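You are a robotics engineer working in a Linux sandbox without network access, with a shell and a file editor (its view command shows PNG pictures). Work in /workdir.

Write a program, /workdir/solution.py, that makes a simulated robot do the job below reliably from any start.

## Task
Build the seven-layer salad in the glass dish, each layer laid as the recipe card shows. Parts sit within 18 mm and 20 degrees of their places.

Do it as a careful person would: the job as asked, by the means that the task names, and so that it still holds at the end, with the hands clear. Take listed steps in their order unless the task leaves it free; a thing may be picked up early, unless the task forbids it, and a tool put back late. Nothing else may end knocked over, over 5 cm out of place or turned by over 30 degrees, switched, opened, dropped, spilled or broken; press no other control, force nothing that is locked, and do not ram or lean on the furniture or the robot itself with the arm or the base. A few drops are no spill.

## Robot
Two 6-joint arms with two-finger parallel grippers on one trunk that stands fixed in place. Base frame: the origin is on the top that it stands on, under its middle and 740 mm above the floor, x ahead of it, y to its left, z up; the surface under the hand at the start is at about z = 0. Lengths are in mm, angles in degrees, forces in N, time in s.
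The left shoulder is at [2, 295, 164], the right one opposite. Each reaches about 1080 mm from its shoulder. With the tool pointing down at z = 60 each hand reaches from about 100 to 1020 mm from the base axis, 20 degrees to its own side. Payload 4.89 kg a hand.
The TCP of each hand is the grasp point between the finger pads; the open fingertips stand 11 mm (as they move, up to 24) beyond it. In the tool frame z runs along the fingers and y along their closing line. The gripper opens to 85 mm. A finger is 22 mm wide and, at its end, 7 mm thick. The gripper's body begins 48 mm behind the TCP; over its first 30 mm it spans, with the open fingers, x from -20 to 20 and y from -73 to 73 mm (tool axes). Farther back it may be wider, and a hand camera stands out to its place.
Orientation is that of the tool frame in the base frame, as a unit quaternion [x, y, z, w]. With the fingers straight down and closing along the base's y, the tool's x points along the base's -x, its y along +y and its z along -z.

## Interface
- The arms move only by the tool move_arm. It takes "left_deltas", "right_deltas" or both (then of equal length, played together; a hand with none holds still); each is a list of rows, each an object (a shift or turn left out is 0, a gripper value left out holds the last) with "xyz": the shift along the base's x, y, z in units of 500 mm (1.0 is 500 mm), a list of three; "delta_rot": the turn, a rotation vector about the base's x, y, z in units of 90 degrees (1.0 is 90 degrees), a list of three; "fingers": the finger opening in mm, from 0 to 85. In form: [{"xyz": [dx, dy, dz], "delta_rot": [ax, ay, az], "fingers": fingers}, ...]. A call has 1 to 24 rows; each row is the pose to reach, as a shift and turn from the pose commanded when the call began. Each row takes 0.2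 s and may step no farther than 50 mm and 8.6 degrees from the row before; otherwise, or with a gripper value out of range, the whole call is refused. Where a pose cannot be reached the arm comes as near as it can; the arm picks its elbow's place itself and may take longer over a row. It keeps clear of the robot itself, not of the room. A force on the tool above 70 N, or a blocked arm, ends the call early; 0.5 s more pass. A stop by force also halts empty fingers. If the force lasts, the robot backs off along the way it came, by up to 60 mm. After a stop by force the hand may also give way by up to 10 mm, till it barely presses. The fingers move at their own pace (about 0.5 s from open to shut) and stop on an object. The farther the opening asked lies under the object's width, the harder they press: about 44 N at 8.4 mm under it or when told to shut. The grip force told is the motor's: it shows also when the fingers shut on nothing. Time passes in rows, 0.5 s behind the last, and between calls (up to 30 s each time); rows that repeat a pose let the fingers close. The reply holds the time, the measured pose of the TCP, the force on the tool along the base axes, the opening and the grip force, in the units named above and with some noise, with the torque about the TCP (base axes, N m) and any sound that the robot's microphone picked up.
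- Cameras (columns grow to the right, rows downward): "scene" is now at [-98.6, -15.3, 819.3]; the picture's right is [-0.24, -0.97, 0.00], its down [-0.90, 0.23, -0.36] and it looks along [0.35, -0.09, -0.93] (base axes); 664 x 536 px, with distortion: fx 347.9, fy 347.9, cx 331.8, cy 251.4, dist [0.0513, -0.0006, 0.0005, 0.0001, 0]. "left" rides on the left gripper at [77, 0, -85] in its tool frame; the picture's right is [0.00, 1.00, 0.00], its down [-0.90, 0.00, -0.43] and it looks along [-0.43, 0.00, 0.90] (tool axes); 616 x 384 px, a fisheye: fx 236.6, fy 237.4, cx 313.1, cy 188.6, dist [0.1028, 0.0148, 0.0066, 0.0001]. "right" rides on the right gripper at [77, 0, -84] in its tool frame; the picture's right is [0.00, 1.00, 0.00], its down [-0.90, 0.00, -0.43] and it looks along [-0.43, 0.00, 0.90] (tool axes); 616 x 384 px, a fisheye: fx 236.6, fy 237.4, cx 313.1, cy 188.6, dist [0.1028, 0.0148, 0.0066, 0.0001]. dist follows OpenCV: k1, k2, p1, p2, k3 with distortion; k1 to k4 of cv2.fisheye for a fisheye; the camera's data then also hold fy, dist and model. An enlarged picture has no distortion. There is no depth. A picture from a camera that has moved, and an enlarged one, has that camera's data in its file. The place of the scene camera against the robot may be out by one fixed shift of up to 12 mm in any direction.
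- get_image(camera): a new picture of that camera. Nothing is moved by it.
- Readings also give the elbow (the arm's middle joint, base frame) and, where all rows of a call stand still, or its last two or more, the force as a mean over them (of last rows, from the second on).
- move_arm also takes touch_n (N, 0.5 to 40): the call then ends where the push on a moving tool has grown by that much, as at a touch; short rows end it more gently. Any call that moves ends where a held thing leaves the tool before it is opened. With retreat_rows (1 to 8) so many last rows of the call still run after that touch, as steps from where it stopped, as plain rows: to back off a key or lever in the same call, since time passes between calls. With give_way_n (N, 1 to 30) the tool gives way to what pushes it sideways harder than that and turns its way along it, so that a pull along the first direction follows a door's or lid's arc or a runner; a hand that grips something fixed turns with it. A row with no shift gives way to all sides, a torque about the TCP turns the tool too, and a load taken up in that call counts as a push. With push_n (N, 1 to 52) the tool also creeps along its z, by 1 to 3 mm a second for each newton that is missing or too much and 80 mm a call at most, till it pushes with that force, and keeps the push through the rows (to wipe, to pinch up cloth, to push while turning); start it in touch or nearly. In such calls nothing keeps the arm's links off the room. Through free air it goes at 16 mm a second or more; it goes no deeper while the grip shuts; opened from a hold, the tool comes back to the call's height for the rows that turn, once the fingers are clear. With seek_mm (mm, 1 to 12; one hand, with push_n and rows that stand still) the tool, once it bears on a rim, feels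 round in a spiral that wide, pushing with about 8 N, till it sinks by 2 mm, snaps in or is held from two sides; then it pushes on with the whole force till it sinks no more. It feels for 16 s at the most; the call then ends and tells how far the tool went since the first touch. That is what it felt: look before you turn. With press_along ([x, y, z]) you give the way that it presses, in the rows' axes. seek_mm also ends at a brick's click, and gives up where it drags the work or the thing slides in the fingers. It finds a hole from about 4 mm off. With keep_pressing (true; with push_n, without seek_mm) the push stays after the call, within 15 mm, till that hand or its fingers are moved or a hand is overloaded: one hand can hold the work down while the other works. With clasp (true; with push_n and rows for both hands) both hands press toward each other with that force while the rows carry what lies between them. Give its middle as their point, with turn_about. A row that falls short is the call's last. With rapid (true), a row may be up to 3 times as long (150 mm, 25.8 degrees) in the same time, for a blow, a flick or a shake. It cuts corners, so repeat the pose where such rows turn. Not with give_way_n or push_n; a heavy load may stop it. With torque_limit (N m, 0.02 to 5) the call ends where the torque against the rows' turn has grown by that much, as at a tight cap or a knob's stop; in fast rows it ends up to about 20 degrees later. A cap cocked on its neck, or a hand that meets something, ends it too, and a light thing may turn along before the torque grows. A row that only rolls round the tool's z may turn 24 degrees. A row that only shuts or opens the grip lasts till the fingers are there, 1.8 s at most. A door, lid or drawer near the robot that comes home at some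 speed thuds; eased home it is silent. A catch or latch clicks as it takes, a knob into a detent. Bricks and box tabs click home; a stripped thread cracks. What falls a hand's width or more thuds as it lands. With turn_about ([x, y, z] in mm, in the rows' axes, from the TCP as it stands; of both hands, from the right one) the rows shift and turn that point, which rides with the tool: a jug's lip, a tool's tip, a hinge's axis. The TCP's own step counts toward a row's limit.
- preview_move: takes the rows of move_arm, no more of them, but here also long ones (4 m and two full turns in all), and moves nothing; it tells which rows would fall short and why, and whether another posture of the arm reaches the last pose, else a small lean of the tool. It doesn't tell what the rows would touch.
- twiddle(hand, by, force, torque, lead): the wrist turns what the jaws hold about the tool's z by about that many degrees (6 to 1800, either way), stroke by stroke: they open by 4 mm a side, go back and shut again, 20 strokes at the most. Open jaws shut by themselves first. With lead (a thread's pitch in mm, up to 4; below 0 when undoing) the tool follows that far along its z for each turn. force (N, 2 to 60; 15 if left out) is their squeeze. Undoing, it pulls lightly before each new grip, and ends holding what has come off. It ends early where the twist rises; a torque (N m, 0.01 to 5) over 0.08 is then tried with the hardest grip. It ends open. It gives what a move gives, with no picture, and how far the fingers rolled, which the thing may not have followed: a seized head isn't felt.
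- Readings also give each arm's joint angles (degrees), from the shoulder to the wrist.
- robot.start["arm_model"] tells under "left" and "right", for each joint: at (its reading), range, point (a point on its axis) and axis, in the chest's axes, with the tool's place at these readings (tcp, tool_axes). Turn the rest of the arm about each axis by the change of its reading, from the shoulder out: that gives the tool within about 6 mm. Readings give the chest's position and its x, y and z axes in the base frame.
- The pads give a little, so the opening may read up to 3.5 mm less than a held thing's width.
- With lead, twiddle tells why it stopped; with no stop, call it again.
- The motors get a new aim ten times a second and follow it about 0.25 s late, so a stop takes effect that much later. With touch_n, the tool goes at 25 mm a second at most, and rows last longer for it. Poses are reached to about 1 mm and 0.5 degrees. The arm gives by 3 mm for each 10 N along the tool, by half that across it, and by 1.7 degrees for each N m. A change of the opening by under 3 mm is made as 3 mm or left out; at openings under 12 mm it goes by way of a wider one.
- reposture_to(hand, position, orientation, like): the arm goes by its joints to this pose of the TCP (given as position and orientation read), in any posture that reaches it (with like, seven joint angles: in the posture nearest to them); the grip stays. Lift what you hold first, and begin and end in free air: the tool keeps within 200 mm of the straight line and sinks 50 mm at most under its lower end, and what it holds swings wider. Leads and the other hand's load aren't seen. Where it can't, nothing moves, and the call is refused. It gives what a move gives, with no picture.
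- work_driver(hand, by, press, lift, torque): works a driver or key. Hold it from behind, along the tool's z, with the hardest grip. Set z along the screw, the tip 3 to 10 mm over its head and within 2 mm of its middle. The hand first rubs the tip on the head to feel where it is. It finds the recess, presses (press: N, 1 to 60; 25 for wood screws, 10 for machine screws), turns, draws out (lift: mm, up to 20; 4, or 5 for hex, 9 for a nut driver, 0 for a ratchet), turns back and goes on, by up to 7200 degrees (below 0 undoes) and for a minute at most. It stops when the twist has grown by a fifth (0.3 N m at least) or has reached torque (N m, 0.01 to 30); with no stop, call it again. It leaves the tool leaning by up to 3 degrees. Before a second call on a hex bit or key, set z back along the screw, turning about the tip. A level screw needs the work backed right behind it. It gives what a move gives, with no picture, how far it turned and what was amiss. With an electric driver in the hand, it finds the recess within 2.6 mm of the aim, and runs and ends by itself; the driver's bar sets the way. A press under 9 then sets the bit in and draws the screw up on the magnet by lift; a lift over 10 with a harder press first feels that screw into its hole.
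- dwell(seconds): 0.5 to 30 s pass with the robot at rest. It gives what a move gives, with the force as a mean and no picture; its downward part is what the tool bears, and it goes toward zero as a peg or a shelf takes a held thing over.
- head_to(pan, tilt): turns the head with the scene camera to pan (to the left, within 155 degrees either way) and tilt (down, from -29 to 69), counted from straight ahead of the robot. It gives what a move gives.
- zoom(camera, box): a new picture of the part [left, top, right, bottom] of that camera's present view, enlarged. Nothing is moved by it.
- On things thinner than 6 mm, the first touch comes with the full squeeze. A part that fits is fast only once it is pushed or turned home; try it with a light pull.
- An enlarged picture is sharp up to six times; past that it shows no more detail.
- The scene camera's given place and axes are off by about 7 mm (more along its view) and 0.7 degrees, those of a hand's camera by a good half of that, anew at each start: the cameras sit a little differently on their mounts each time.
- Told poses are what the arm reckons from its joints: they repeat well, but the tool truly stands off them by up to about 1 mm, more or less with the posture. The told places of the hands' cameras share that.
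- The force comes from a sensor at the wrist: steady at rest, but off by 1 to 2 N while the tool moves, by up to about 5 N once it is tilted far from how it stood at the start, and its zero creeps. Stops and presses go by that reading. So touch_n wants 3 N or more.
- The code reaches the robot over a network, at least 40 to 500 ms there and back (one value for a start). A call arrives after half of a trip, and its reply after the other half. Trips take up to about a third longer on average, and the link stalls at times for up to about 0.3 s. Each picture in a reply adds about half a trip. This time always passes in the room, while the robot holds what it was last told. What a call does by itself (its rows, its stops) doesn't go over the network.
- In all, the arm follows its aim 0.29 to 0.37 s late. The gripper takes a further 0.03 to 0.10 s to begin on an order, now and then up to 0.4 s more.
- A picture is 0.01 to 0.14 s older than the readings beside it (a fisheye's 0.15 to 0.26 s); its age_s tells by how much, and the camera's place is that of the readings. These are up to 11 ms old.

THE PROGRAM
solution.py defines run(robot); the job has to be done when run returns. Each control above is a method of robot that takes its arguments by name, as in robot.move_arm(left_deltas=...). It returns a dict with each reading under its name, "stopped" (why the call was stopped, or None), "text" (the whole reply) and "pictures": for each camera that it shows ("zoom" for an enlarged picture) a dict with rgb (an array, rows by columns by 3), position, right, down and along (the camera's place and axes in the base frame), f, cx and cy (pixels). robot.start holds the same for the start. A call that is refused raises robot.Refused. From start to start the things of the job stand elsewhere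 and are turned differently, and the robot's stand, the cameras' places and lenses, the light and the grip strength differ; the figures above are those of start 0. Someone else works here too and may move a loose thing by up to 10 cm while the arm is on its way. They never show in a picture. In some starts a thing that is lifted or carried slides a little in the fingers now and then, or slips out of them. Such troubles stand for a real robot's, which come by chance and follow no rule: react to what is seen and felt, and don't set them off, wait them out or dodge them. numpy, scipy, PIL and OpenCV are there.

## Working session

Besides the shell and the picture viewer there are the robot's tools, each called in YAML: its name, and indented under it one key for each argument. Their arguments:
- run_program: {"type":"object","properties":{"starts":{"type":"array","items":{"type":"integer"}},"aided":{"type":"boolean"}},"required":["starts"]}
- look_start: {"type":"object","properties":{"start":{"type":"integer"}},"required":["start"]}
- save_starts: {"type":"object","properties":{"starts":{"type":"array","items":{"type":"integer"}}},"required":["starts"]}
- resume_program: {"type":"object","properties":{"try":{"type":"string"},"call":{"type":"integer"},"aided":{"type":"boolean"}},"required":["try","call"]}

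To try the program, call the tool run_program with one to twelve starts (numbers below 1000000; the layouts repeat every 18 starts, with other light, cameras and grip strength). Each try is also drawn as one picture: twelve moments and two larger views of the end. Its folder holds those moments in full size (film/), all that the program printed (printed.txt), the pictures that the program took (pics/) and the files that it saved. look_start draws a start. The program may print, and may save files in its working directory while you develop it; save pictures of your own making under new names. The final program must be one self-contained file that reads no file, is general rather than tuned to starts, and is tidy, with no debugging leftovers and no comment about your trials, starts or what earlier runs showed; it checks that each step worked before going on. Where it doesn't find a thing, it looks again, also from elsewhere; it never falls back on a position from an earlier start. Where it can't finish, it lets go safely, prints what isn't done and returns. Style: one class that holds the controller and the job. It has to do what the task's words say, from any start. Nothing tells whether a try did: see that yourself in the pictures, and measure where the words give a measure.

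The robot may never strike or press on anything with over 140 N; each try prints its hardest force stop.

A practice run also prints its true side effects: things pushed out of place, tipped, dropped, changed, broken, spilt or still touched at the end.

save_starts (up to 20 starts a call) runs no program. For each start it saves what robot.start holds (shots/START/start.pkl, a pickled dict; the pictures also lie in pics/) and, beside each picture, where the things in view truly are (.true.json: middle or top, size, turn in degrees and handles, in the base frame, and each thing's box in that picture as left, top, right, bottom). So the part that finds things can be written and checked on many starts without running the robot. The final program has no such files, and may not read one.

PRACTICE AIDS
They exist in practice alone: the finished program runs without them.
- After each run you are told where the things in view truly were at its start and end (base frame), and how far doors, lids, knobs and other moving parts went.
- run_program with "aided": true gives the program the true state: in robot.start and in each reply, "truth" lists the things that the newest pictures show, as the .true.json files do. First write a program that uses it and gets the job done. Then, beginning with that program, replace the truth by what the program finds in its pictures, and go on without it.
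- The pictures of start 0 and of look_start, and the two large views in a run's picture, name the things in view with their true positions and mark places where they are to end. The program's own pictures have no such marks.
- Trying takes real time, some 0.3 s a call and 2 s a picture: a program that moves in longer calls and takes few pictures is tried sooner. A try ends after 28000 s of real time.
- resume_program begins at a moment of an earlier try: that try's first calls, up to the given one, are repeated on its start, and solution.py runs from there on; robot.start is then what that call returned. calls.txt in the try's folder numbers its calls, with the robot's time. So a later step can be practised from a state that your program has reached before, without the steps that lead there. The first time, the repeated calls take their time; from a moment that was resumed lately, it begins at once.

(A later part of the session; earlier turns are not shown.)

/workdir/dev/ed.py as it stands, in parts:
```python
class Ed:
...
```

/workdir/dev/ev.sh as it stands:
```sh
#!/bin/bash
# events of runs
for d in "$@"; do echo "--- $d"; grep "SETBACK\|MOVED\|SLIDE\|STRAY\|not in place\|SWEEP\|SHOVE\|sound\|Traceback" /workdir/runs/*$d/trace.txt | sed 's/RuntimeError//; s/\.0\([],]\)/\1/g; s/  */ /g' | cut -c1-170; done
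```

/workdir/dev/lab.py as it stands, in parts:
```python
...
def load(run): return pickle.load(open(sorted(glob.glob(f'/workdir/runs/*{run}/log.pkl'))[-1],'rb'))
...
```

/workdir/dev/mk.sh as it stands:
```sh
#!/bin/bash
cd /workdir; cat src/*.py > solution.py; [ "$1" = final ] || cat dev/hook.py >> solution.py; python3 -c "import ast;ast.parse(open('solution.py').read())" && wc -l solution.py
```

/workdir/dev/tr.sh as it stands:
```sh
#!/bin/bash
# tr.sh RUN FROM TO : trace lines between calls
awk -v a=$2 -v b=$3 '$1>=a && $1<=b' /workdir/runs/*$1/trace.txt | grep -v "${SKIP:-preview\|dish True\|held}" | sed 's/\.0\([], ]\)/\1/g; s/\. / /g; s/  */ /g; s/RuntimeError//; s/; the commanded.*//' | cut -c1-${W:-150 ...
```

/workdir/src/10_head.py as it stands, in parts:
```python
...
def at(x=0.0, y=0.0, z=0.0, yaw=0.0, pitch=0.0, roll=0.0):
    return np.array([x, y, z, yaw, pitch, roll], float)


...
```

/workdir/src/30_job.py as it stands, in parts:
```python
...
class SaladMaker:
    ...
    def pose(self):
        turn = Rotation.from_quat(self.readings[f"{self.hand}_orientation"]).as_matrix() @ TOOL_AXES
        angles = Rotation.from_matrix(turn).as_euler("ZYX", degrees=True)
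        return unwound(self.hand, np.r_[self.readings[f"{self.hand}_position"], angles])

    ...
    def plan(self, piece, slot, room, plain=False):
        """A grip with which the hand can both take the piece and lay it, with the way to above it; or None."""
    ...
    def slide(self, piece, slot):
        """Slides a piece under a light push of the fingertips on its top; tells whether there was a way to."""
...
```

```bash
cd /workdir; sed -n 351,700p src/30_job.py
```

```text
            same = apart(thing.pose, piece.pose) < 15 and not self.in_dish(thing)
            if not (below or same):
                hide(view, shell(thing.kind, thing.pose))
        return view

    def refine(self, piece, views, radius):
        """Finds a piece round its last place and fits it to the views; tells whether they show it."""
        kind, views = piece.kind, [self.masked(view, piece) for view in views]
        found = detect(kind, views[-1], piece.pose * [1, 1, 1, 1, 0, 0], radius, swing=180 if radius > 30 else 20)
        if not found or radius > 30 and found[0].score < 0.5:
            return False

        def merit(pose, band=1.0):
            return np.mean([support(kind, pose, view, band) for view in views])

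        starts = [found[0].pose + at(yaw=turn) for turn in ((0, 180) if kind is PEA else (0,))]
        free = max((fit(kind, pose, views, kind.slack * [1, 1, 1, 1, 2, 2], (8, 5, 3, 2, 1.5)) for pose in starts),
                   key=lambda pose: merit(pose, 0.7))
        if min(support(kind, free, view) for view in views) < SEEN:
            return False
        lower = [thing for thing in without(self.obstacles(but=piece), self.card) if thing.kind.width > 100
                 or thing.pose[2] < free[2] - 6 or self.in_dish(thing) and thing.kind is not kind]
        borne = max((fit(kind, pose, views, kind.slack * (1, 1, 0, 1, 0, 0)) for pose in rests(kind, free, lower)),
                    key=merit)
        piece.pose = free if free[2] > 0 and merit(free, 2.2) > merit(borne, 2.2) + 0.17 else borne
        return True

    def inspect(self, piece):
        """Measures a piece and what lies round it from two sides; tells whether it is there."""
        views = [self.look_at(piece, -55)]
        if not (self.refine(piece, views, 25) or self.refine(piece, views, 130)):
            return False
        views.append(self.look_at(piece, 55))
        for board in self.boards:
            if distance(board, piece.pose[None, :3])[0] < 120:
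                board.pose = fit(BOARD, board.pose, views, at(8, 8, yaw=1.5), (12, 8, 4, 2))
        for other in self.loose:
            if other is not piece and distance(other, piece.pose[None, :3])[0] < 80:
                self.refine(other, views, 20)
        if not self.refine(piece, views, 25):
            raise RuntimeError(f"the two views of the {piece.kind.name} do not agree")
        return True

    # ---- taking and laying

    def grips(self, piece, room, plain):
        """The ways to take a piece that leave `room` mm between the hand and the things, the best first."""
        kind, things = piece.kind, self.obstacles(but=piece)
        by_the_ends = kind is CAULIFLOWER or kind is PEA and len(piece.setbacks) > 3
        turns = range(0, 360, 20 if kind is ONION else 90 if by_the_ends else 180)
        shifts = [shift for shift in (0, -14, 14, -28, 28) if abs(shift) < kind.length / 4 - 2]
        variants = [(0, 0, 0, 20)] if plain else product(shifts, (0, 0.6), (0, 1.5, 3), (20, 12, 6))
        deepest, yaw, options = min(kind.height - 1.5, 9), self.pose()[3], []
        for turn, pitch, (shift, levelled, less, spare) in product(turns, (0, -12, 12, -25, 25, -38, 38), variants):
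            cost = (abs(wrap(piece.pose[3] + turn - yaw)) / 90 + abs(shift) / 4 + abs(pitch) / 4
                    + 3 * levelled + 2 * less + 36 / spare + 6 * (turn % 180 > 0 and kind is not ONION))
            options.append((cost, turn, shift, pitch, levelled, deepest - less, spare))
        for _, turn, shift, pitch, levelled, depth, spare in sorted(options):
            width = np.ptp(kind.outline @ [-np.sin(np.radians(turn)), np.cos(np.radians(turn))])
            opening, slope = min(width + spare, 85), compose(piece.pose, at(yaw=turn))[5]
            if levelled and abs(slope) < 6:
                continue
            pose = compose(piece.pose, at(shift, 0, kind.height / 2 - depth, turn, pitch, -levelled * slope),
                           at(x=-np.clip(pitch / 2.5, -11, 11), z=finger_reach(width - 3)))
            sweep = [(0, width - 3), (0, (width + opening) / 2), (0, opening), (12, opening), (45, opening)]
            swept = (carry(frame(pose), hand_points(span) + (0, 0, back)) for back, span in sweep)
            if may_reach(self.hand, pose) and all(clearance(points, things, room) > 0.9 for points in swept):
                hold = compose(inverse(pose), piece.pose, at(yaw=turn if kind is ONION else 0))
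                yield Record(piece=piece, kind=kind, pose=hold, taken=pose, width=width, opening=opening,
                             posture=(turn, pitch))

    def placings(self, grip, slot):
        """The hand's poses that let the gripped piece down on its slot, the least drop and turn first."""
        options, things, points = [], self.obstacles(but=grip.piece), hand_points(grip.width + 5)
        period = 180 if grip.kind is PEA and len(grip.piece.setbacks) > 2 else grip.kind.period
        for turn in range(0, 360, period or 90):
            pose = compose(self.dish.pose, slot + at(yaw=turn), inverse(grip.pose))
            drop = 32
            while drop > 1 and clearance(carry(frame(pose + at(z=drop - 2)), points), things) > 1:
                drop -= 1
            if drop < 32 and may_reach(self.hand, pose):
                swing = abs(unwound(self.hand, pose)[3] - self.pose()[3])
                options.append((drop + swing / 40, turn, pose + at(z=drop)))
        return [pose for _, _, pose in sorted(options)]

    def over_dish(self, pose):
        return pose + at(z=max(30, 128 - pose[2]))

    def plan(self, piece, slot, room, plain=False):
        """A grip with which the hand can both take the piece and lay it, with the way to above it; or None."""
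        refused = set()
        for grip in self.grips(piece, room, plain):
            if grip.posture not in refused:
                hover, lifted = compose(grip.taken, at(z=45)), grip.taken + at(z=max(40, 135 - grip.taken[2]))
                for placing in self.placings(grip, slot):
                    over = self.over_dish(placing)
                    grip.way = self.route(hover, grip.taken, lifted, *detour(self.hand, lifted, over), over, placing)
                    if grip.way:
                        return grip
                refused.add(grip.posture)
                if len(refused) > 11:
                    break
        return None

    def slide_goals(self, piece, slot):
        """Where to slide a piece that the fingers cannot get round: onto its slot, or out into the open."""
        kind, things, place = piece.kind, self.obstacles(but=piece), compose(self.dish.pose, slot)
        if self.in_dish(piece) and abs(piece.pose[2] - place[2]) < 5:
            yield at(*place[:2], piece.pose[2], piece.pose[3] - np.clip(turn_off(kind, piece.pose, place), -50, 50))
            return
        body = shell(kind, piece.pose) + (0, 0, 2)
        needed = min(clearance(body, things), 1.5) - 0.5
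        for length, angle in product((15, 28, 45, 80, 130), np.radians(piece.pose[3] + np.arange(90, 450, 30))):
            shift = at(length * np.cos(angle), length * np.sin(angle))
            goal = dropped(kind, piece.pose + shift, things)
            on_table = (apart(goal, place) < apart(piece.pose, place)
                        or any(distance(board, goal[None, :3])[0] < 110 for board in self.boards))
            swept = np.vstack([body + share * shift[:3] for share in np.linspace(0.1, 1, 10)])
            if (on_table and -1 < piece.pose[2] - goal[2] < 7 and clearance(swept, things) > needed
                    and off_bases(swept) > min(85, off_bases(body) - 1) and self.easy_at(piece, goal, slot)):
                yield piece.pose + shift

    def easy_at(self, piece, pose, slot):
        """Whether the piece would be easy to take if it lay at that pose."""
        known, piece.pose = piece.pose, pose
        try:
            return self.plan(piece, slot, 8, plain=True) is not None
        finally:
            piece.pose = known

    def slide(self, piece, slot):
        """Slides a piece under a light push of the fingertips on its top; tells whether there was a way to."""
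        kind, things, refused = piece.kind, self.obstacles(but=piece), 0
        for goal in self.slide_goals(piece, slot):
            for pitch, share, aside, turn in product((0, 35, -35), (0.35, 0.1), (0, -6, 6), (90, 270, 0, 180)):
                opening = share * (kind.length if turn % 180 else kind.width)
                tips = compose(at(0, aside, kind.height / 2, turn, pitch),
                               at(x=-11 * np.sign(pitch), z=finger_reach(opening)))
                start, end = (unwound(self.hand, compose(at(*pose[:4]), tips)) for pose in (piece.pose, goal))
                if refused < 12 and abs(end[3] - start[3]) < 60 and all(
                        may_reach(self.hand, pose)
                        and clearance(carry(frame(pose), hand_points(opening)), things, 1) > 1
                        for pose in np.linspace(start, end, 4)):
                    way = self.route(start + at(z=45), start, end)
                    refused += way is None
                    if way:
                        self.move(*way, fingers=float(opening))
                        self.press_and_shift(start, end - start)
                        piece.pose = goal
                        return True
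        return False

    def press_and_shift(self, top, shift):
        """Goes down till the fingertips touch, shifts them under a light push and rises."""
        unloaded = self.robot.dwell(seconds=0.5)[f"{self.hand}_contact_force"][2]
        if self.move(top + at(z=10), step=5, feel=True) and self.move(top - at(z=5), step=1.5, feel=True):
            raise RuntimeError("the fingertips felt nothing to slide")
        now = self.pose()
        path = [now] * 2 + path_through([now, now + shift], max(3, apart(shift, at()) / 18), 3) + [now + shift] * 2
        push = {"push_n": max(1.0, 3.5 + unloaded), "press_along": [0, 0, -1]}
        self.readings.update(self.robot.move_arm(**self.rows(path), **push))
        self.move(self.pose() + at(z=40), step=10)

    def take(self, grip):
        piece = grip.piece
        self.move(*grip.way, fingers=float(grip.opening))
        view = self.masked(self.look(), piece)
        seen = fit(piece.kind, piece.pose, [view], piece.kind.slack * [1, 1, 0, 1, 0, 0])
        if support(piece.kind, seen, view) < SEEN or apart(seen, piece.pose) > 5:
            raise RuntimeError(f"the {piece.kind.name} is no longer where it was seen")
        if not (self.move(compose(grip.taken, at(z=12)), step=5, feel=True) and self.move(grip.taken, step=2.5, feel=True)):
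            if np.linalg.norm((self.pose() - grip.taken)[:3]) > 3:
                raise RuntimeError(f"a finger met something beside the {piece.kind.name}")
            self.move(compose(self.pose(), at(z=2)))
        self.set_fingers(grip.width - squeeze_for(piece.kind)[0])
        if not (self.holds(piece.kind) and abs(self.opening() - grip.width) < 7.5):
            self.set_fingers(grip.opening)
            raise RuntimeError(f"the fingers missed the {piece.kind.name}")
        self.held, self.searches = grip, 0
        self.loose = without(self.loose, piece)
        self.move(self.pose() + at(z=15), step=8)
        self.move(grip.taken + at(z=max(40, 135 - grip.taken[2])), step=30)
        self.track_held(self.look())

    def placing_near(self, slot, known):
        """The pose to let go at, turned about as the `known` one."""
        for pose in self.placings(self.held, slot):
            if abs(wrap(pose[3] - known[3])) < 45:
                return pose
        raise RuntimeError(f"the {self.held.kind.name} cannot be laid as it is held")

    def lay(self, slot):
        """Carries the held piece to its slot and lets it go there."""
        name = self.held.kind.name
        placing = next((pose for pose in self.placings(self.held, slot) if self.route(self.over_dish(pose), pose)), None)
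        if placing is None:
            raise RuntimeError(f"the {name} cannot be brought to the dish")
        for _ in range(3):
            self.find_dish(placing)
            placing = self.placing_near(slot, placing)
            self.travel(self.over_dish(placing))
            if self.move(placing + at(z=10), step=5, feel=True):
                view = self.look()
                self.track_held(view)
                placing = self.placing_near(slot, placing)
                rim = fit(DISH, self.dish.pose, [view], at(0.5, 0.5, yaw=0.2), (3, 2))
                if (support(DISH, rim, view) > 0.25 and apart(placing, self.pose()) < 7
                        and np.abs(wrap(placing - self.pose())[3:]).max() < 10):
                    self.move(placing, step=2, feel=True)
                    return self.let_go()
            self.move(self.over_dish(self.pose()), step=20)
        raise RuntimeError(f"the {name} does not go down into the dish")

    def let_go(self):
        """Opens a little and rises."""
        opening = max(self.held.width, self.opening()) + 5
        self.give_up_load()
        self.set_fingers(opening)
        self.move(self.pose() + at(z=12), step=6)
        self.move(self.over_dish(self.pose()), step=25)

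    def count_in(self, piece, slots):
        """Counts a piece as laid if it lies flat on an open slot; tells whether it does."""
        own = compose(inverse(self.dish.pose), piece.pose)
        for slot in self.open_slots(slots):
            if np.linalg.norm((own - slot)[:3]) < 13 and np.hypot(turn_off(piece.kind, own, slot), tilt_of(own)) < 15:
                self.loose = without(self.loose, piece)
                piece.pose, piece.slot = at(*own[:2], slot[2], own[3]), slot
                self.laid.append(piece)
                return True
        return False

    def review(self, piece, slots):
        """Looks into the dish for a piece that has left the fingers, and for the others of its layer."""
        if apart(piece.pose, self.dish.pose) < 170:
            view = self.find_dish(self.pose())
            layer = [other for other in self.laid if other.kind is piece.kind]
            self.laid, self.loose = without(self.laid, *layer), self.loose + layer
            for other in layer:
                other.pose = compose(self.dish.pose, other.pose)
            for other in layer:
                if self.refine(other, [view], 20):
                    self.count_in(other, slots)
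            if self.in_dish(piece) and self.refine(piece, [view], 20) or self.find_in_dish(piece, view, slots):
                self.count_in(piece, slots)
        self.unchecked = None

    def find_in_dish(self, piece, view, slots):
        known, piece.pose = piece.pose, compose(self.dish.pose, at(z=slots[0][2]))
        if self.refine(piece, [view], 80) and self.in_dish(piece):
            return True
        piece.pose = known
        return False

    # ---- the order of things

    def hand_cost(self, hand, piece):
        out = np.linalg.norm(from_base(hand, piece.pose))
        awkward = 10 * max(0, 265 - out) + 0.5 * max(0, out - 700) + 10 * max(0, out - 880)
        return (min(awkward, 400) + 5000 * (out > 1030) + 30 * (hand != self.hand)
                + 200 * piece.setbacks.count(hand) - 500 * self.in_dish(piece))

    def recover(self):
        """After a setback: brings the hand up and puts back what it holds."""
        if self.hand and self.pose()[2] < 120:
            backed = compose(self.pose(), at(z=15))
            self.move(backed, self.over_dish(backed), step=20)
        if self.held:
            self.move(self.pose() + at(z=max(0, 180 - self.pose()[2])), step=20)
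            self.travel(self.held.taken + at(z=150))
            self.move(self.held.taken + at(z=50), step=20)
            self.move(self.held.taken + at(z=1), step=4, feel=True)
            self.let_go()

    def add_piece(self, kind, slots):
        """Takes the handiest piece of the kind to the first open slot, or searches for one."""
        pieces = [piece for piece in self.loose if piece.kind is kind]
        if not pieces:
            self.search_for(kind)
            return
        hand, piece = min(product(SIDES, pieces), key=lambda choice: self.hand_cost(*choice))
        piece.setbacks.append(hand)
        self.use(hand)
        if hand not in self.mounts:
            self.calibrate()
        seen = self.inspect(piece)
        if self.count_in(piece, slots):
            return
        if not seen:
            self.loose = without(self.loose, piece)
            raise RuntimeError(f"the {kind.name} is not where it was seen")
        slot = min(self.open_slots(slots),
                   key=lambda slot: self.in_dish(piece) * apart(compose(self.dish.pose, slot), piece.pose))
        grip = self.plan(piece, slot, 4)
        if not grip and len(piece.setbacks) % 3 and self.slide(piece, slot):
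            return
        grip = grip or self.plan(piece, slot, 1.5) or self.plan(piece, slot, 0)
        if not grip:
            raise RuntimeError(f"the {hand} hand has no free grip on the {kind.name}")
        self.take(grip)
        self.lay(slot)

    def open_slots(self, slots):
        return [slot for slot in slots if not any(piece.slot is slot for piece in self.laid)]

    def attempt(self, step, *arguments):
        """Runs a step; tells whether it went through."""
        try:
            step(*arguments)
        except (RuntimeError, self.robot.Refused) as setback:
            print(f"Setback: {setback}.")
            return False
        return True

    def advance(self, kind, slots):
        """Does the next thing that a layer needs."""
        self.recover()
        if self.dish_lost:
            self.search_for(DISH)
        elif self.unchecked:
            self.review(self.unchecked, slots)
        else:
            self.add_piece(kind, slots)

    def build(self):
        if not self.attempt(self.clear_table):
            print("Not done: the whole salad, as the arms cannot move freely.")
            return
        for kind, slots in RECIPE:
            for _ in range(2 * len(slots) + 14):
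                if self.open_slots(slots):
                    self.attempt(self.advance, kind, slots)
            if self.open_slots(slots):
                print(f"Not done: the {kind.name} layer and those above it.")
                break
        self.attempt(self.recover)
        self.attempt(self.park)


def run(robot):
    SaladMaker(robot).build()
```

```bash
cd /workdir; cat dev/hook.py; cat dev/rs.py; cat tmp/s.py; cat dev/v4.py; cat dev/pv.py; cat dev/ed.py
```

```text
# ---- development harness (not part of the final program)
import pickle, time, traceback
NAMES={'lettuce':'iceberg slab','cauliflower':'cauliflower slice','onion':'onion slice','celery':'celery stick','pea pod':'pea pod','cheddar':'cheddar slice','bacon':'bacon rasher','dish':'glass dish','board':'prep board','card':'recipe card'}
np.set_printoptions(precision=1,suppress=True,linewidth=250)
class Spy:
    def __init__(s,r): s.r=r; s.start=r.start; s.Refused=r.Refused; s.calls=[]; s.truth=[]; s.t=0; s.lines=[]
    def __getattr__(s,n):
        def f(**k):
            r=getattr(s.r,n)(**k); s.t=r.get('time_s',s.t)
            if n=='move_arm' and r.get('truth'): s.watch(r)
            s.truth=r.get('truth') or []
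            c={a:b for a,b in r.items() if a!='pictures'}
            c['pictures']={a:{x:(cv2.imencode('.png',y)[1] if x=='rgb' else y) for x,y in p.items()} for a,p in (r.get('pictures') or {}).items()}
            s.calls.append((n,k,c))
            if n=='preview_move' and 'every row' not in r['text']: s.log('    preview:',r['text'][:150].replace('\n',' '))
            if n=='move_arm' and (r['stopped'] or 'reach' in r['text']): s.log('    move:',r['stopped'],[l[:140] for l in r['text'].split('\n') if 'reach' in l],{a:b for a,b in r.items() if 'contact' in a})
            if n=='move_arm' and 'sound' in r['text']: s.log('    sound:',[l for l in r['text'].split('\n') if 'sound' in l])
            return r
        return f
    def watch(s,r):
        d=s.d; h=d.hand
        if not h: return
        M=np.eye(4); M[:3,:3]=Rotation.from_quat(r[h+'_orientation']).as_matrix()@TOOL_AXES; M[:3,3]=r[h+'_position']; old=s.truth; own=None
        if d.held:
            T=[t for t in r['truth'] if t['name']==NAMES[d.held.kind.name]]
            if T:
                own=min(T,key=lambda t:np.linalg.norm(t['centre']-M[:3,3])); p=carry(np.linalg.inv(M),own['centre'])
                if s.inhand is not None and np.linalg.norm(p-s.inhand)>2.8: s.log('    SLIDE',own['name'],s.inhand,'->',p,'tilt',own['tilt'],'w',r[h+'_width'],'tcp',M[:3,3])
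                s.inhand=p
        else: s.inhand=None
        for t in r['truth']:
            O=[o for o in old if o['name']==t['name']]
            if t is own or t['name']=='prep board' or len(O)!=sum(x['name']==t['name'] for x in r['truth']): continue
            o=min(O,key=lambda o:np.linalg.norm(np.subtract(o['centre'],t['centre'])))
            if apart(o['centre'],t['centre'])>3.5 or abs(o['tilt']-t['tilt'])>12: s.log('    MOVED',t['name'],o['centre'],o['yaw'],o['tilt'],'->',t['centre'],t['yaw'],t['tilt'],'tcp',np.array(d.readings[h+'_position']),'->',M[:3,3])
    def log(s,*a): s.lines.append(f'{len(s.calls):4d} {s.t:5.0f} '+' '.join(map(str,a)))
class Dev(SaladMaker):
    def err(s,kind,pose):
        T=[t for t in s.robot.truth if t['name']==NAMES[kind.name]]
        if not T: return f'at {pose}'
        t=min(T,key=lambda t:apart(t['centre'],pose)); y=t['yaw']+(90 if kind is PEA else 0)
        return f"at {pose} ERR {pose[:3]-t['centre']} yaw {wrap(pose[3]-y,kind.period or 1e-6):.1f} tilt {tilt_of(pose):.0f}/{t['tilt']}"
    def snap(s,tag,**k):
        import copy
        s.snaps.append(dict(tag=tag,call=len(s.robot.calls),**k,state=copy.deepcopy({a:dump(b) for a,b in vars(s).items() if a not in('robot','snaps','readings')})))
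    def survey(s):
        super().survey(); s.robot.log('survey',' '.join(f'{p.kind.name[:4]}{p.score*100:.0f}' for p in [s.dish,s.card,*s.boards,*s.loose] if p and hasattr(p,'score')))
    def calibrate(s):
        super().calibrate(); s.robot.log('calib',s.hand,pose_of(s.mounts[s.hand]),'shift',s.scene_shift[:2],'white',s.whites[s.hand]*100,s.err(DISH,s.dish.pose))
    def inspect(s,p):
        s.robot.log('==',p.kind.name,s.hand,p.pose); s.snap('inspect',piece=dump(p)); r=super().inspect(p); s.robot.log('  inspect',r,s.err(p.kind,p.pose)); return r
    def plan(s,p,slot,room,plain=False):
        if plain: return super().plan(p,slot,room,plain)
        if room==4: s.snap('plan',piece=dump(p),slot=slot)
        t=time.process_time(); g=super().plan(p,slot,room); s.robot.log(f'  plan{room}',*((g.taken,'hold',g.pose,f'open {g.opening:.0f}') if g else ['none']),f'{time.process_time()-t:.1f}s'); return g
    def slide(s,p,slot):
        a=p.pose.copy(); r=super().slide(p,slot); s.robot.log('  SHOVE',r,p.kind.name,a[:4],'by',(p.pose-a)[:4],s.err(p.kind,p.pose).split(']',1)[1]); return r
    def set_fingers(s,o):
        super().set_fingers(o); s.robot.log(f'  fingers {o:.1f}->',s.opening(),s.readings[s.hand+'_finger_force'],s.readings[s.hand+'_contact_force'],'z',s.pose()[2])
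    def track_held(s,v):
        s.snap('held'); own=copied(v); super().track_held(v); w=compose(s.pose(),s.held.pose)
        s.robot.log('  held',s.held.pose,f'sup {support(s.held.kind,w,own):.2f} w {s.opening()} f {s.readings[s.hand+"_finger_force"]}',s.err(s.held.kind,w).split(']',1)[1])
    def track_dish(s,v):
        s.snap('dish'); r=super().track_dish(v); s.robot.log('  dish',r,f'sup {support(DISH,s.dish.pose,v):.2f}',s.err(DISH,s.dish.pose)); return r
    def count_in(s,p,slots):
        w=p.pose.copy(); r=super().count_in(p,slots)
        s.robot.log('  laid' if r else '  not in place',compose(inverse(s.dish.pose),w)[[0,1,3]],s.err(p.kind,w).split(']',1)[1]) if r or s.in_dish(p) else 0
        return r
    def review(s,p,slots):
        s.snap('review'); super().review(p,slots)
        for p in s.loose:
            if s.in_dish(p): s.robot.log('  STRAY',s.err(p.kind,p.pose))
    def sweep(s,k): s.robot.log('SWEEP',k.name); super().sweep(k)
    def let_go(s): s.snap('letgo'); super().let_go()
    def attempt(s,step,*a):
        def f():
            try: step(*a)
            except Exception as e: s.robot.log('  SETBACK',repr(e)[:170]); raise
        return super().attempt(f)
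def dump(o):
    if isinstance(o,list): return [dump(x) for x in o]
    if isinstance(o,Record): return {'_kind':o.name} if hasattr(o,'outline') else {'_rec':{a:dump(b) for a,b in vars(o).items()}}
    return o
def run(robot):
    spy=Spy(robot); d=spy.d=Dev(spy); spy.inhand=None; d.snaps=[]
    try: d.build()
    except Exception: spy.log(traceback.format_exc()); print(traceback.format_exc()[-900:])
    finally:
        pickle.dump(dict(calls=spy.calls,snaps=d.snaps,start={k:v for k,v in robot.start.items() if k!='pictures'}),open('log.pkl','wb')); open('trace.txt','w').write('\n'.join(spy.lines)+'\n')
# rs.py RUN CALL [script] : builds solution.py that resumes from the snapshot at or before CALL
from lab import *
import base64
log=load(sys.argv[1]); sn=snap_at(log,int(sys.argv[2])); d=restore(log,sn)
rd={k:v for k,v in d.readings.items() if k.startswith(('left_','right_'))}
blob=base64.b64encode(pickle.dumps((sn['state'],rd))).decode()
body=open(sys.argv[3]).read() if len(sys.argv)>3 else 'def test(d,robot):\n    Dev.clear_table=lambda s:None; d.build()\n'
os.system('/workdir/dev/mk.sh')
open('/workdir/solution.py','a').write(f'''
import base64
KINDS={{k.name:k for k in (LETTUCE,CAULIFLOWER,ONION,CELERY,PEA,CHEDDAR,BACON,DISH,BOARD,CARD)}}
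def undump(o):
    if isinstance(o,list): return [undump(x) for x in o]
    if isinstance(o,dict) and '_kind' in o: return KINDS[o['_kind']]
    if isinstance(o,dict) and '_rec' in o: return Record(**{{a:undump(b) for a,b in o['_rec'].items()}})
    return o
{body}
def run(robot):
    spy=Spy(robot); d=spy.d=Dev(spy); spy.inhand=None; d.snaps=[]
    state,rd=pickle.loads(base64.b64decode("{blob}")); d.readings.update(rd); d.dish_lost=False
    for a,b in state.items(): setattr(d,a,undump(b))
    if d.unchecked: d.unchecked=min(d.loose,key=lambda p:apart(p.pose,d.unchecked.pose)+99*(p.kind is not d.unchecked.kind))
    for p in d.laid: p.slot=next(s for k,S in RECIPE for s in S if k is p.kind and np.allclose(s,p.slot))
    try: test(d,spy)
    except Exception: spy.log(traceback.format_exc()); print(traceback.format_exc()[-900:])
    finally:
        pickle.dump(dict(calls=spy.calls,snaps=d.snaps,start={{**{{k:v for k,v in robot.start.items() if k!='pictures'}},**rd}}),open('log.pkl','wb')); open('trace.txt','w').write('\\n'.join(spy.lines)+'\\n')
''')
print('resume at call',sn['call'],sn['tag'])
def test(d,robot):
    for p in d.loose: p.setbacks=[]
    Dev.clear_table=lambda s:None; d.build()
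# montage of the pictures nearest before the calls; RUN:CALL ..., optional crop
from lab import *
ims=[];tags=[];L={}
crop=eval(os.environ.get('CROP','None')); cols=int(os.environ.get('COLS',3))
for a in sys.argv[1:]:
    run,call=a.split(':'); call=int(call); log=L.setdefault(run,None) or load(run); L[run]=log
    while log['calls'][call-1][0]!='get_image': call-=1
    rgb=cv2.imdecode(list(log['calls'][call-1][2]['pictures'].values())[0]['rgb'],1); im=bright(rgb)
    if crop: im=cv2.resize(im[crop[1]:crop[3],crop[0]:crop[2]],None,fx=crop[4],fy=crop[4],interpolation=cv2.INTER_CUBIC)
    ims.append(im.copy()); tags.append(f'{run[-4:]}:{call}')
mont(ims,cols,'/workdir/tmp/a.png',tags)
from lab import *
log=load(sys.argv[1]); a,b=map(int,sys.argv[2:4]); rd=dict(log['start'])
for i,(n,k,c) in enumerate(log['calls'],1):
    if n=='move_arm': rd.update(c)
    if n=='preview_move' and a<=i<=b:
        h=list(k)[0][:-7]; d=SaladMaker(Stub(log,0)); d.readings=rd; d.hand=h; now=d.pose(); P=[]
        for r in k[h+'_deltas']:
            M=frame(now); M[:3,:3]=Rotation.from_rotvec(np.array(r['delta_rot'])*90,degrees=True).as_matrix()@M[:3,:3]; M[:3,3]+=np.array(r['xyz'])*500; P.append(unwound(h,pose_of(M))[:4].round().astype(int).tolist())
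        t=c['text']; import re; m=re.search(r'short: row ([\d, ]+)\(row (\d+): ([^)]*)',t)
        print(i,h,'from',now[:4].round(), 'OK' if not m else f"rows {m[1]} at {P[int(m[2])-1]} {m[3][:70]}", 'end',P[-1])
class Ed:
    def __init__(s,p): s.p='/workdir/'+p; s.s=open(s.p).read()
    def __call__(s,a,b):
        assert s.s.count(a)==1,(s.s.count(a),a)
        s.s=s.s.replace(a,b); open(s.p,'w').write(s.s)
    def between(s,a,z,b):
        i=s.s.index(a); j=s.s.index(z,i); s.s=s.s[:i]+b+s.s[j:]; open(s.p,'w').write(s.s)
```

```bash
cd /workdir/dev; ./ev.sh 023_start1043; SKIP="preview\|dish True" W=190 ./tr.sh 023_start1043 0 9999 | tail -90
```

```text
--- 023_start1043
 31 577 SHOVE False bacon [183.5 473.8 4. 93.6] by [0. 0. 0. 0.] ERR [ 1.5 -0.2 0. ] yaw -0.4 tilt 0/0
 31 577 SETBACK ('the right hand has no free grip on the bacon')
 60 617 MOVED bacon rasher [182, 474, 4] 94.0 0 -> [178, 529, 4] 95.0 0 tcp [187.5 474.4 32.2] -> [181. 554.1 32.2]
 62 618 SHOVE True bacon [183.4 474.1 4. 94.4] by [-6.2 79.8 0. 0. ] ERR [-0.8 24.9 0. ] yaw -0.6 tilt 0/0
 105 627 SETBACK ('the left hand has no free grip on the bacon')
 128 654 SHOVE False bacon [178.8 528.7 4. 95.3] by [0. 0. 0. 0.] ERR [ 0.8 -0.3 0. ] yaw 0.3 tilt 0/0
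 152 654 SETBACK ('the right hand has no free grip on the bacon')
 170 667 SHOVE False bacon [178.8 528.6 4. 95.3] by [0. 0. 0. 0.] ERR [ 0.8 -0.4 0. ] yaw 0.3 tilt 0/0
 194 667 SETBACK ('the right hand has no free grip on the bacon')
 241 695 SETBACK ('the left hand has no free grip on the bacon')
 283 724 MOVED bacon rasher [178, 529, 4] 95.0 0 -> [177, 542, 4] 95.0 0 tcp [182.3 528.7 32. ] -> [181.6 544. 32. ]
 285 725 SHOVE True bacon [178.3 528.7 4. 95.5] by [-1.4 14.9 0. 0. ] ERR [-0.1 1.6 0. ] yaw 0.5 tilt 0/0
 315 746 SHOVE False bacon [178.3 541.8 4. 95.4] by [0. 0. 0. 0.] ERR [ 1.3 -0.2 0. ] yaw 0.4 tilt 0/0
 339 746 SETBACK ('the right hand has no free grip on the bacon')
 381 759 SETBACK ('the right hand has no free grip on the bacon')
 415 809 MOVED cheddar slice [281, 115, 74] -90.0 0 -> [285, 101, 74] -90.0 0 tcp [280.1 141.7 190.3] -> [299.2 121. 137. ]
 415 809 MOVED bacon rasher [263, 118, 82] -90.0 0 -> [267, 105, 81] -91.0 0 tcp [280.1 141.7 190.3] -> [299.2 121. 137. ]
 419 814 MOVED bacon rasher [268, 104, 82] -92.0 0 -> [264, 104, 82] -89.0 0 tcp [297.8 124. 106. ] -> [297.8 124. 106. ]
 3 558 laid [ -1.3 -17.5 179.9] ERR [ 0.6 -0 0 ] yaw -0.1 tilt 0/0
 7 569 == bacon right [182.8 474 4 93.3 0 -0 ]
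 13 577 inspect True at [183.5 473.8 4 93.6 0 -0 ] ERR [ 1.5 -0.2 0 ] yaw -0.4 tilt 0/0
 13 577 plan4 none 0.3s
 31 577 SHOVE False bacon [183.5 473.8 4 93.6] by [0 0 0 0.] ERR [ 1.5 -0.2 0 ] yaw -0.4 tilt 0/0
 31 577 plan1.5 none 0.3s
 31 577 plan0 none 0.3s
 31 577 SETBACK ('the right hand has no free grip on the bacon')
 35 593 == bacon left [183.5 473.8 4 93.6 0 -0 ]
 42 600 inspect True at [183.4 474.1 4 94.4 0 -0 ] ERR [1.4 0.1 0 ] yaw 0.4 tilt 0/0
 42 600 plan4 none 0.2s
 60 611 move: stopped in row 10 (left hand): the force on the tool changed by as much as was asked
 60 617 MOVED bacon rasher [182, 474, 4] 94 0 -> [178, 529, 4] 95 0 tcp [187.5 474.4 32.2] -> [181 554.1 32.2]
 62 618 SHOVE True bacon [183.4 474.1 4 94.4] by [-6.2 79.8 0 0 ] ERR [-0.8 24.9 0 ] yaw -0.6 tilt 0/0
 63 620 == bacon left [177.2 553.9 4 94.4 0 0 ]
 69 627 inspect True at [178 528.9 4 95.3 0 -0 ] ERR [ 0 -0.1 0 ] yaw 0.3 tilt 0/0
 81 627 plan4 none 0.7s
 93 627 plan1.5 none 0.7s
 105 627 plan0 none 0.7s
 105 627 SETBACK ('the left hand has no free grip on the bacon')
 110 647 == bacon right [178 528.9 4 95.3 0 -0 ]
 116 654 inspect True at [178.8 528.7 4 95.3 0 -0 ] ERR [ 0.8 -0.3 0 ] yaw 0.3 tilt 0/0
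 128 654 plan4 none 0.7s
 128 654 SHOVE False bacon [178.8 528.7 4 95.3] by [0 0 0 0.] ERR [ 0.8 -0.3 0 ] yaw 0.3 tilt 0/0
 140 654 plan1.5 none 0.8s
 152 654 plan0 none 0.9s
 152 654 SETBACK ('the right hand has no free grip on the bacon')
 152 654 == bacon right [178.8 528.7 4 95.3 0 -0 ]
 158 667 inspect True at [178.8 528.6 4 95.3 0 -0 ] ERR [ 0.8 -0.4 0 ] yaw 0.3 tilt 0/0
 170 667 plan4 none 1.0s
 170 667 SHOVE False bacon [178.8 528.6 4 95.3] by [0 0 0 0.] ERR [ 0.8 -0.4 0 ] yaw 0.3 tilt 0/0
 182 667 plan1.5 none 1.0s
 194 667 plan0 none 1.0s
 194 667 SETBACK ('the right hand has no free grip on the bacon')
 198 687 == bacon left [178.8 528.6 4 95.3 0 -0 ]
 205 695 inspect True at [178.5 528.5 4 95.6 0 -0 ] ERR [ 0.5 -0.5 -0 ] yaw 0.6 tilt 0/0
 217 695 plan4 none 0.9s
 229 695 plan1.5 none 0.8s
 241 695 plan0 none 0.8s
 241 695 SETBACK ('the left hand has no free grip on the bacon')
 241 695 == bacon left [178.5 528.5 4 95.6 0 -0 ]
 247 707 inspect True at [178.3 528.7 4 95.5 0 -0 ] ERR [ 0.3 -0.3 0 ] yaw 0.5 tilt 0/0
 259 707 plan4 none 0.8s
 283 721 move: stopped in row 9 (left hand): the force on the tool changed by as much as was asked
 283 724 MOVED bacon rasher [178, 529, 4] 95 0 -> [177, 542, 4] 95 0 tcp [182.3 528.7 32 ] -> [181.6 544 32 ]
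 285 725 SHOVE True bacon [178.3 528.7 4 95.5] by [-1.4 14.9 0 0 ] ERR [-0.1 1.6 0 ] yaw 0.5 tilt 0/0
 291 740 == bacon right [176.9 543.6 4 95.5 0 0 ]
 297 746 inspect True at [178.3 541.8 4 95.4 0 -0 ] ERR [ 1.3 -0.2 0 ] yaw 0.4 tilt 0/0
 309 746 plan4 none 0.7s
 315 746 SHOVE False bacon [178.3 541.8 4 95.4] by [0 0 0 0.] ERR [ 1.3 -0.2 0 ] yaw 0.4 tilt 0/0
 327 746 plan1.5 none 0.7s
 339 746 plan0 none 0.7s
 339 746 SETBACK ('the right hand has no free grip on the bacon')
 339 746 == bacon right [178.3 541.8 4 95.4 0 -0 ]
 345 759 inspect True at [178.3 541.8 4 95.5 0 -0 ] ERR [ 1.3 -0.2 0 ] yaw 0.5 tilt 0/0
 357 759 plan4 none 0.7s
 369 759 plan1.5 none 0.7s
 381 759 plan0 none 0.7s
 381 759 SETBACK ('the right hand has no free grip on the bacon')
 385 778 == bacon left [178.3 541.8 4 95.5 0 -0 ]
 393 787 inspect True at [178.3 541.8 4 95.7 0 -0 ] ERR [ 1.3 -0.2 0 ] yaw 0.7 tilt 0/0
 400 787 plan4 [177.7 548.1 27.5 95.7 38 -0 ] hold [ 9.5 0 -22.4 0 -38 -0 ] open 40 0.3s
 405 798 fingers 16.5-> 20 10 [-3.7, 1.3, -1.5] z 27.5
 408 801 held [ 9.5 0 -22.4 0 -38 -0 ] sup 0.31 w 20 f 9.7 ERR [-0.3 -0.2 -0.8] yaw -0.2 tilt 0/22
 414 806 held [ 9.5 0 -22.4 0 -38 -0 ] sup 0.16 w 20 f 9.9 ERR [ 0.2 -1 0.8] yaw -0.2 tilt 38/71
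 415 809 MOVED cheddar slice [281, 115, 74] -90 0 -> [285, 101, 74] -90 0 tcp [280.1 141.7 190.3] -> [299.2 121 137 ]
 415 809 MOVED bacon rasher [263, 118, 82] -90 0 -> [267, 105, 81] -91 0 tcp [280.1 141.7 190.3] -> [299.2 121 137 ]
 418 811 held [ 6.5 -0.6 -22.4 0 -38 -0 ] sup 0.47 w 20 f 9.8 ERR [ 0.8 -2.5 3.1] yaw 0.3 tilt 0/10
 419 814 MOVED bacon rasher [268, 104, 82] -92 0 -> [264, 104, 82] -89 0 tcp [297.8 124 106 ] -> [297.8 124 106 ]
 420 814 fingers 25.5-> 25.2 0.1 [-3.4, 0.9, -1] z 106.0
 425 819 laid [ 10.6 -16.4 -179 ] ERR [-0.1 -0 0 ] yaw -0.1 tilt 0/0
 425 819 laid [ -3.5 17.3 -179.5] ERR [-0.4 1.1 0 ] yaw 0.5 tilt 0/0
```

```bash
cd /workdir; ls runs/023_start1043 runs/020_start1043 | head -40; ls shots/17 shots/17/pics; cat dev/lab.py; grep -h "held" runs/0{18,20}*/trace.txt | grep -o "\-\?[0-9]*\. *-\?0\. *\] sup.*tilt [0-9]*/[0-9]*" | awk '{print $1, $NF}' | sort | uniq -c | sort -k2,2n | awk '{printf "%s:%s(%s) ", $2,$3,$1}'
```

```text
runs/020_start1043:
calls.txt
film
film.png
log.pkl
pics
printed.txt
solution.py
trace.txt

runs/023_start1043:
calls.txt
film
film.png
log.pkl
pics
printed.txt
solution.py
trace.txt
shots/17:
pics
start.pkl

shots/17/pics:
000_left.json
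000_left.png
000_left.true.json
000_right.json
000_right.png
000_right.true.json
000_scene.json
000_scene.png
000_scene.true.json
import sys,glob,pickle,time,os; sys.path.insert(0,'/workdir/dev'); from mont import *
exec(''.join(open(f).read() for f in sorted(glob.glob('/workdir/src/*.py')))+open('/workdir/dev/hook.py').read())
KINDS={k.name:k for k in (LETTUCE,CAULIFLOWER,ONION,CELERY,PEA,CHEDDAR,BACON,DISH,BOARD,CARD)}
def undump(o):
    if isinstance(o,list): return [undump(x) for x in o]
    if isinstance(o,dict) and '_kind' in o: return KINDS[o['_kind']]
    if isinstance(o,dict) and '_rec' in o: return Record(**{a:undump(b) for a,b in o['_rec'].items()})
    return o.copy() if isinstance(o,(np.ndarray,dict)) else o
class Stub:
    Refused=ValueError
    def __init__(s,log,i): s.log=log; s.i=i; s.start=log['start']; s.truth=log['calls'][i][2].get('truth') or []
    def get_image(s,**k):
        c=dict(s.log['calls'][s.i][2]); c['pictures']={a:{**p,'rgb':cv2.imdecode(p['rgb'],1)} for a,p in c['pictures'].items()}; s.rgb=list(c['pictures'].values())[0]['rgb']; return c
    def preview_move(s,**k): return {'text':'every row is in reach'}
def load(run): return pickle.load(open(sorted(glob.glob(f'/workdir/runs/*{run}/log.pkl'))[-1],'rb'))
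def restore(log,snap,call=None,cls=None):
    """controller as at the snapshot; robot.get_image gives the picture of `call` (1-based; default: the snapshot's last call)"""
    i=(call or snap['call'])-1; d=(cls or SaladMaker)(Stub(log,i))
    for n,k,c in log['calls'][:i+1]:
        if n=='move_arm': d.readings.update(c)
    for a,b in snap['state'].items(): setattr(d,a,undump(b))
    return d
def snap_at(log,call,tag=None): return [s for s in log['snaps'] if s['call']<=call and tag in(None,s['tag'])][-1]
def truth(d,kind,near):
    T=[t for t in d.robot.truth if t['name']==NAMES[kind.name]]
    if not T: return None
    t=min(T,key=lambda t:np.linalg.norm(np.array(t['centre'])-near[:3])); p=at(*t['centre'],t['yaw']+(90 if kind is PEA else 0)); return p
def bright(rgb): return (255*(rgb/255)**.7).astype(np.uint8)
def draw(im,kind,pose,view,col=(255,0,255)):
    e=find_edges(kind,pose,view,3)
    for q,w,sh,m in zip(project(view,carry(frame(pose),e.points))[0],e.weight,e.shown,e.miss):
        if sh: cv2.circle(im,tuple((q*8).astype(int).tolist()),10,col if w>.5 and m<1.6 else (0,120,255),-1,cv2.LINE_AA,3)
    return im
-25.:10/8(1) -12.:0/3(1) -12.:19/18(1) -12.:19/19(1) -12.:20/18(1) -12.:0/1(2) -12.:0/2(4) -12.:0/0(8) -8.:8/0(1) -0.:0/0(1) -0.:0/1(1) -0.:11/10(1) -0.:19/17(1) 0.:1/0(1) 0.:11/12(1) 0.:12/11(1) 0.:14/14(1) 0.:17/17(1) 0.:18/18(1) 0.:27/27(1) 0.:6/6(1) 0.:7/7(1) 0.:8/6(1) 0.:8/9(1) 0.:9/9(1) -0.:0/2(2) 0.:10/10(2) 0.:10/9(2) 0.:0/179(3) 0.:0/180(3) 0.:0/4(3) 0.:11/10(3) 0.:0/3(5) 0.:1/1(7) 0.:0/2(9) 0.:0/1(165) 0.:0/0(269) 1.:1/0(1) 1.:0/1(2) 4.:4/1(1) 4.:0/4(2) 25.:13/14(1) 25.:0/2(2) 
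```

View /workdir/shots/17/pics/000_scene.png

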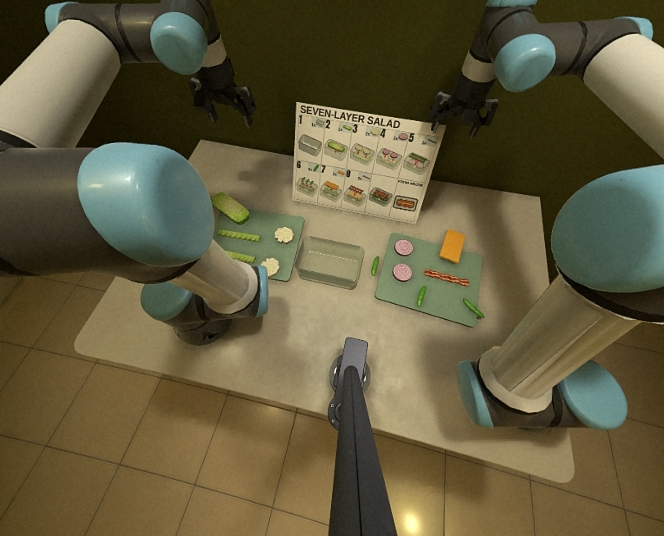

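```bash
cd /workdir; python3 -c "
import json
for t in json.load(open('shots/17/pics/000_scene.true.json')): print(t if not isinstance(t,dict) else {k:v for k,v in t.items() if k in('name','centre','yaw','size','tilt','top')})
" | cut -c1-200; cd dev; COLS=2 python3 v4.py 023_start1043:404 023_start1043:408 023_start1043:414 023_start1043:418
```

```text
time_s
things
```

View /workdir/tmp/a.png

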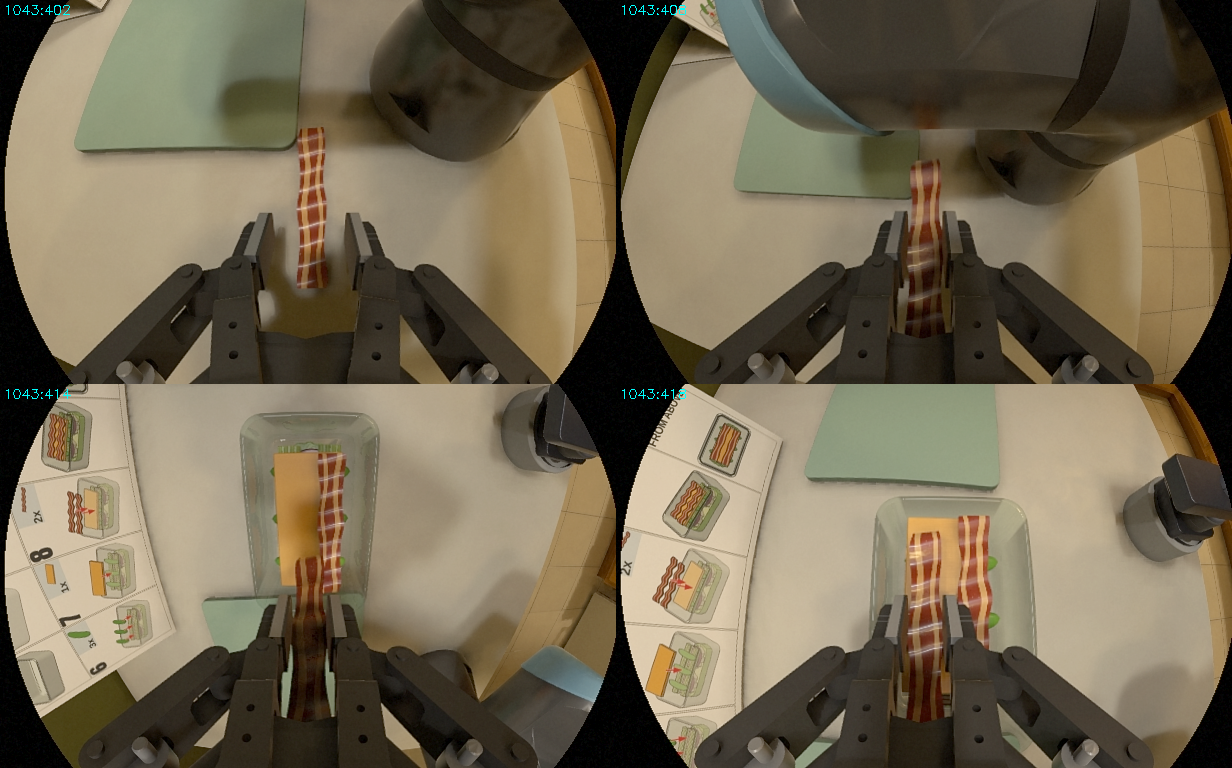

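```bash
cd /workdir; python3 -c "
import json,pickle
log=pickle.load(open('runs/020_start1043/log.pkl','rb'))
seen=set()
for n,k,c in log['calls'][:30]:
    for t in c.get('truth') or []:
        key=(t['name'],tuple(t['centre']))
        if key not in seen: seen.add(key); print(t['name'],t['centre'],t['yaw'],t['tilt'])
"; grep -h "plan[0-9.]* \[" runs/01[5-9]*/trace.txt runs/020*/trace.txt | awk '{gsub(/[\[\]]/," "); print int($8+0.5*($8>0?1:-1))}' | sort -n | uniq -c
```

```text
glass dish [281.0, 115.0, 40.0] -90.0 0
iceberg slab [411.0, 480.0, 22.0] 64.0 0
cauliflower slice [354.0, 280.0, 18.0] -106.0 0
cauliflower slice [237.0, 289.0, 18.0] 164.0 0
onion slice [395.0, -91.0, 17.0] -95.0 0
onion slice [311.0, -97.0, 17.0] 63.0 0
celery stick [323.0, 418.0, 18.0] -88.0 0
celery stick [253.0, 409.0, 18.0] -91.0 0
pea pod [251.0, -157.0, 18.0] -101.0 0
pea pod [248.0, -297.0, 18.0] -37.0 0
pea pod [320.0, -15.0, 6.0] -94.0 0
cheddar slice [437.0, -236.0, 15.0] -13.0 10
bacon rasher [324.0, -223.0, 16.0] -94.0 0
bacon rasher [182.0, 474.0, 4.0] 94.0 0
recipe card [595.0, 89.0, 133.0] -90.0 0
prep board [317.0, 369.0, 6.0] -87.0 0
prep board [322.0, -177.0, 6.0] -95.0 0
      1 -14
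      1 -12
      1 -11
      4 -10
      3 -9
      1 -8
      1 -7
      2 -6
      1 -5
      4 -3
      2 -2
      2 -1
    291 0
      3 1
      1 3
      2 4
      1 5
      1 6
      5 8
      6 9
      2 10
      2 11
      7 12
      1 15
      2 16
      1 17
      1 22
      4 25
```

```bash
cd /workdir/dev; python3 - <<'E'
from ed import Ed
e=Ed('src/30_job.py')
e('''        return pose + at(z=max(30, 128 - pose[2]))''','''        """The pose from which the hand goes straight down, high enough for a piece that hangs askew."""
        return pose + at(z=max(60, 150 - pose[2]))''')
e('''        grip = self.plan(piece, slot, 4)
        if not grip and len(piece.setbacks) % 3 and self.slide(piece, slot):
            return
        grip = grip or self.plan(piece, slot, 1.5) or self.plan(piece, slot, 0)
        if not grip:
''','''        grip, slid = self.plan(piece, slot, 4), piece.setbacks.count("slid")
        if not grip and slid < 3 and self.slide(piece, slot):
            piece.setbacks[-1] = "slid"
            return
        grip = grip or self.plan(piece, slot, 1.5) or self.plan(piece, slot, 0)
        if not grip and slid >= 3 and self.slide(piece, slot):
            return
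        if not grip:
''')
E
grep -n "setbacks" ../src/30_job.py | cut -c1-170; cd /workdir; dev/mk.sh
```

```text
199:                piece.setbacks = next((old.setbacks for old in known if old.kind is kind and apart(old.pose, piece.pose) < 30), [])
209:                view, piece = self.look(), Record(kind=kind, pose=at(x, y * side, 9 + kind.height / 2), setbacks=[])
399:        by_the_ends = kind is CAULIFLOWER or kind is PEA and len(piece.setbacks) > 3
425:        period = 180 if grip.kind is PEA and len(grip.piece.setbacks) > 2 else grip.kind.period
612:                + 200 * piece.setbacks.count(hand) - 500 * self.in_dish(piece))
633:        piece.setbacks.append(hand)
645:        grip, slid = self.plan(piece, slot, 4), piece.setbacks.count("slid")
647:            piece.setbacks[-1] = "slid"
1316 solution.py
```

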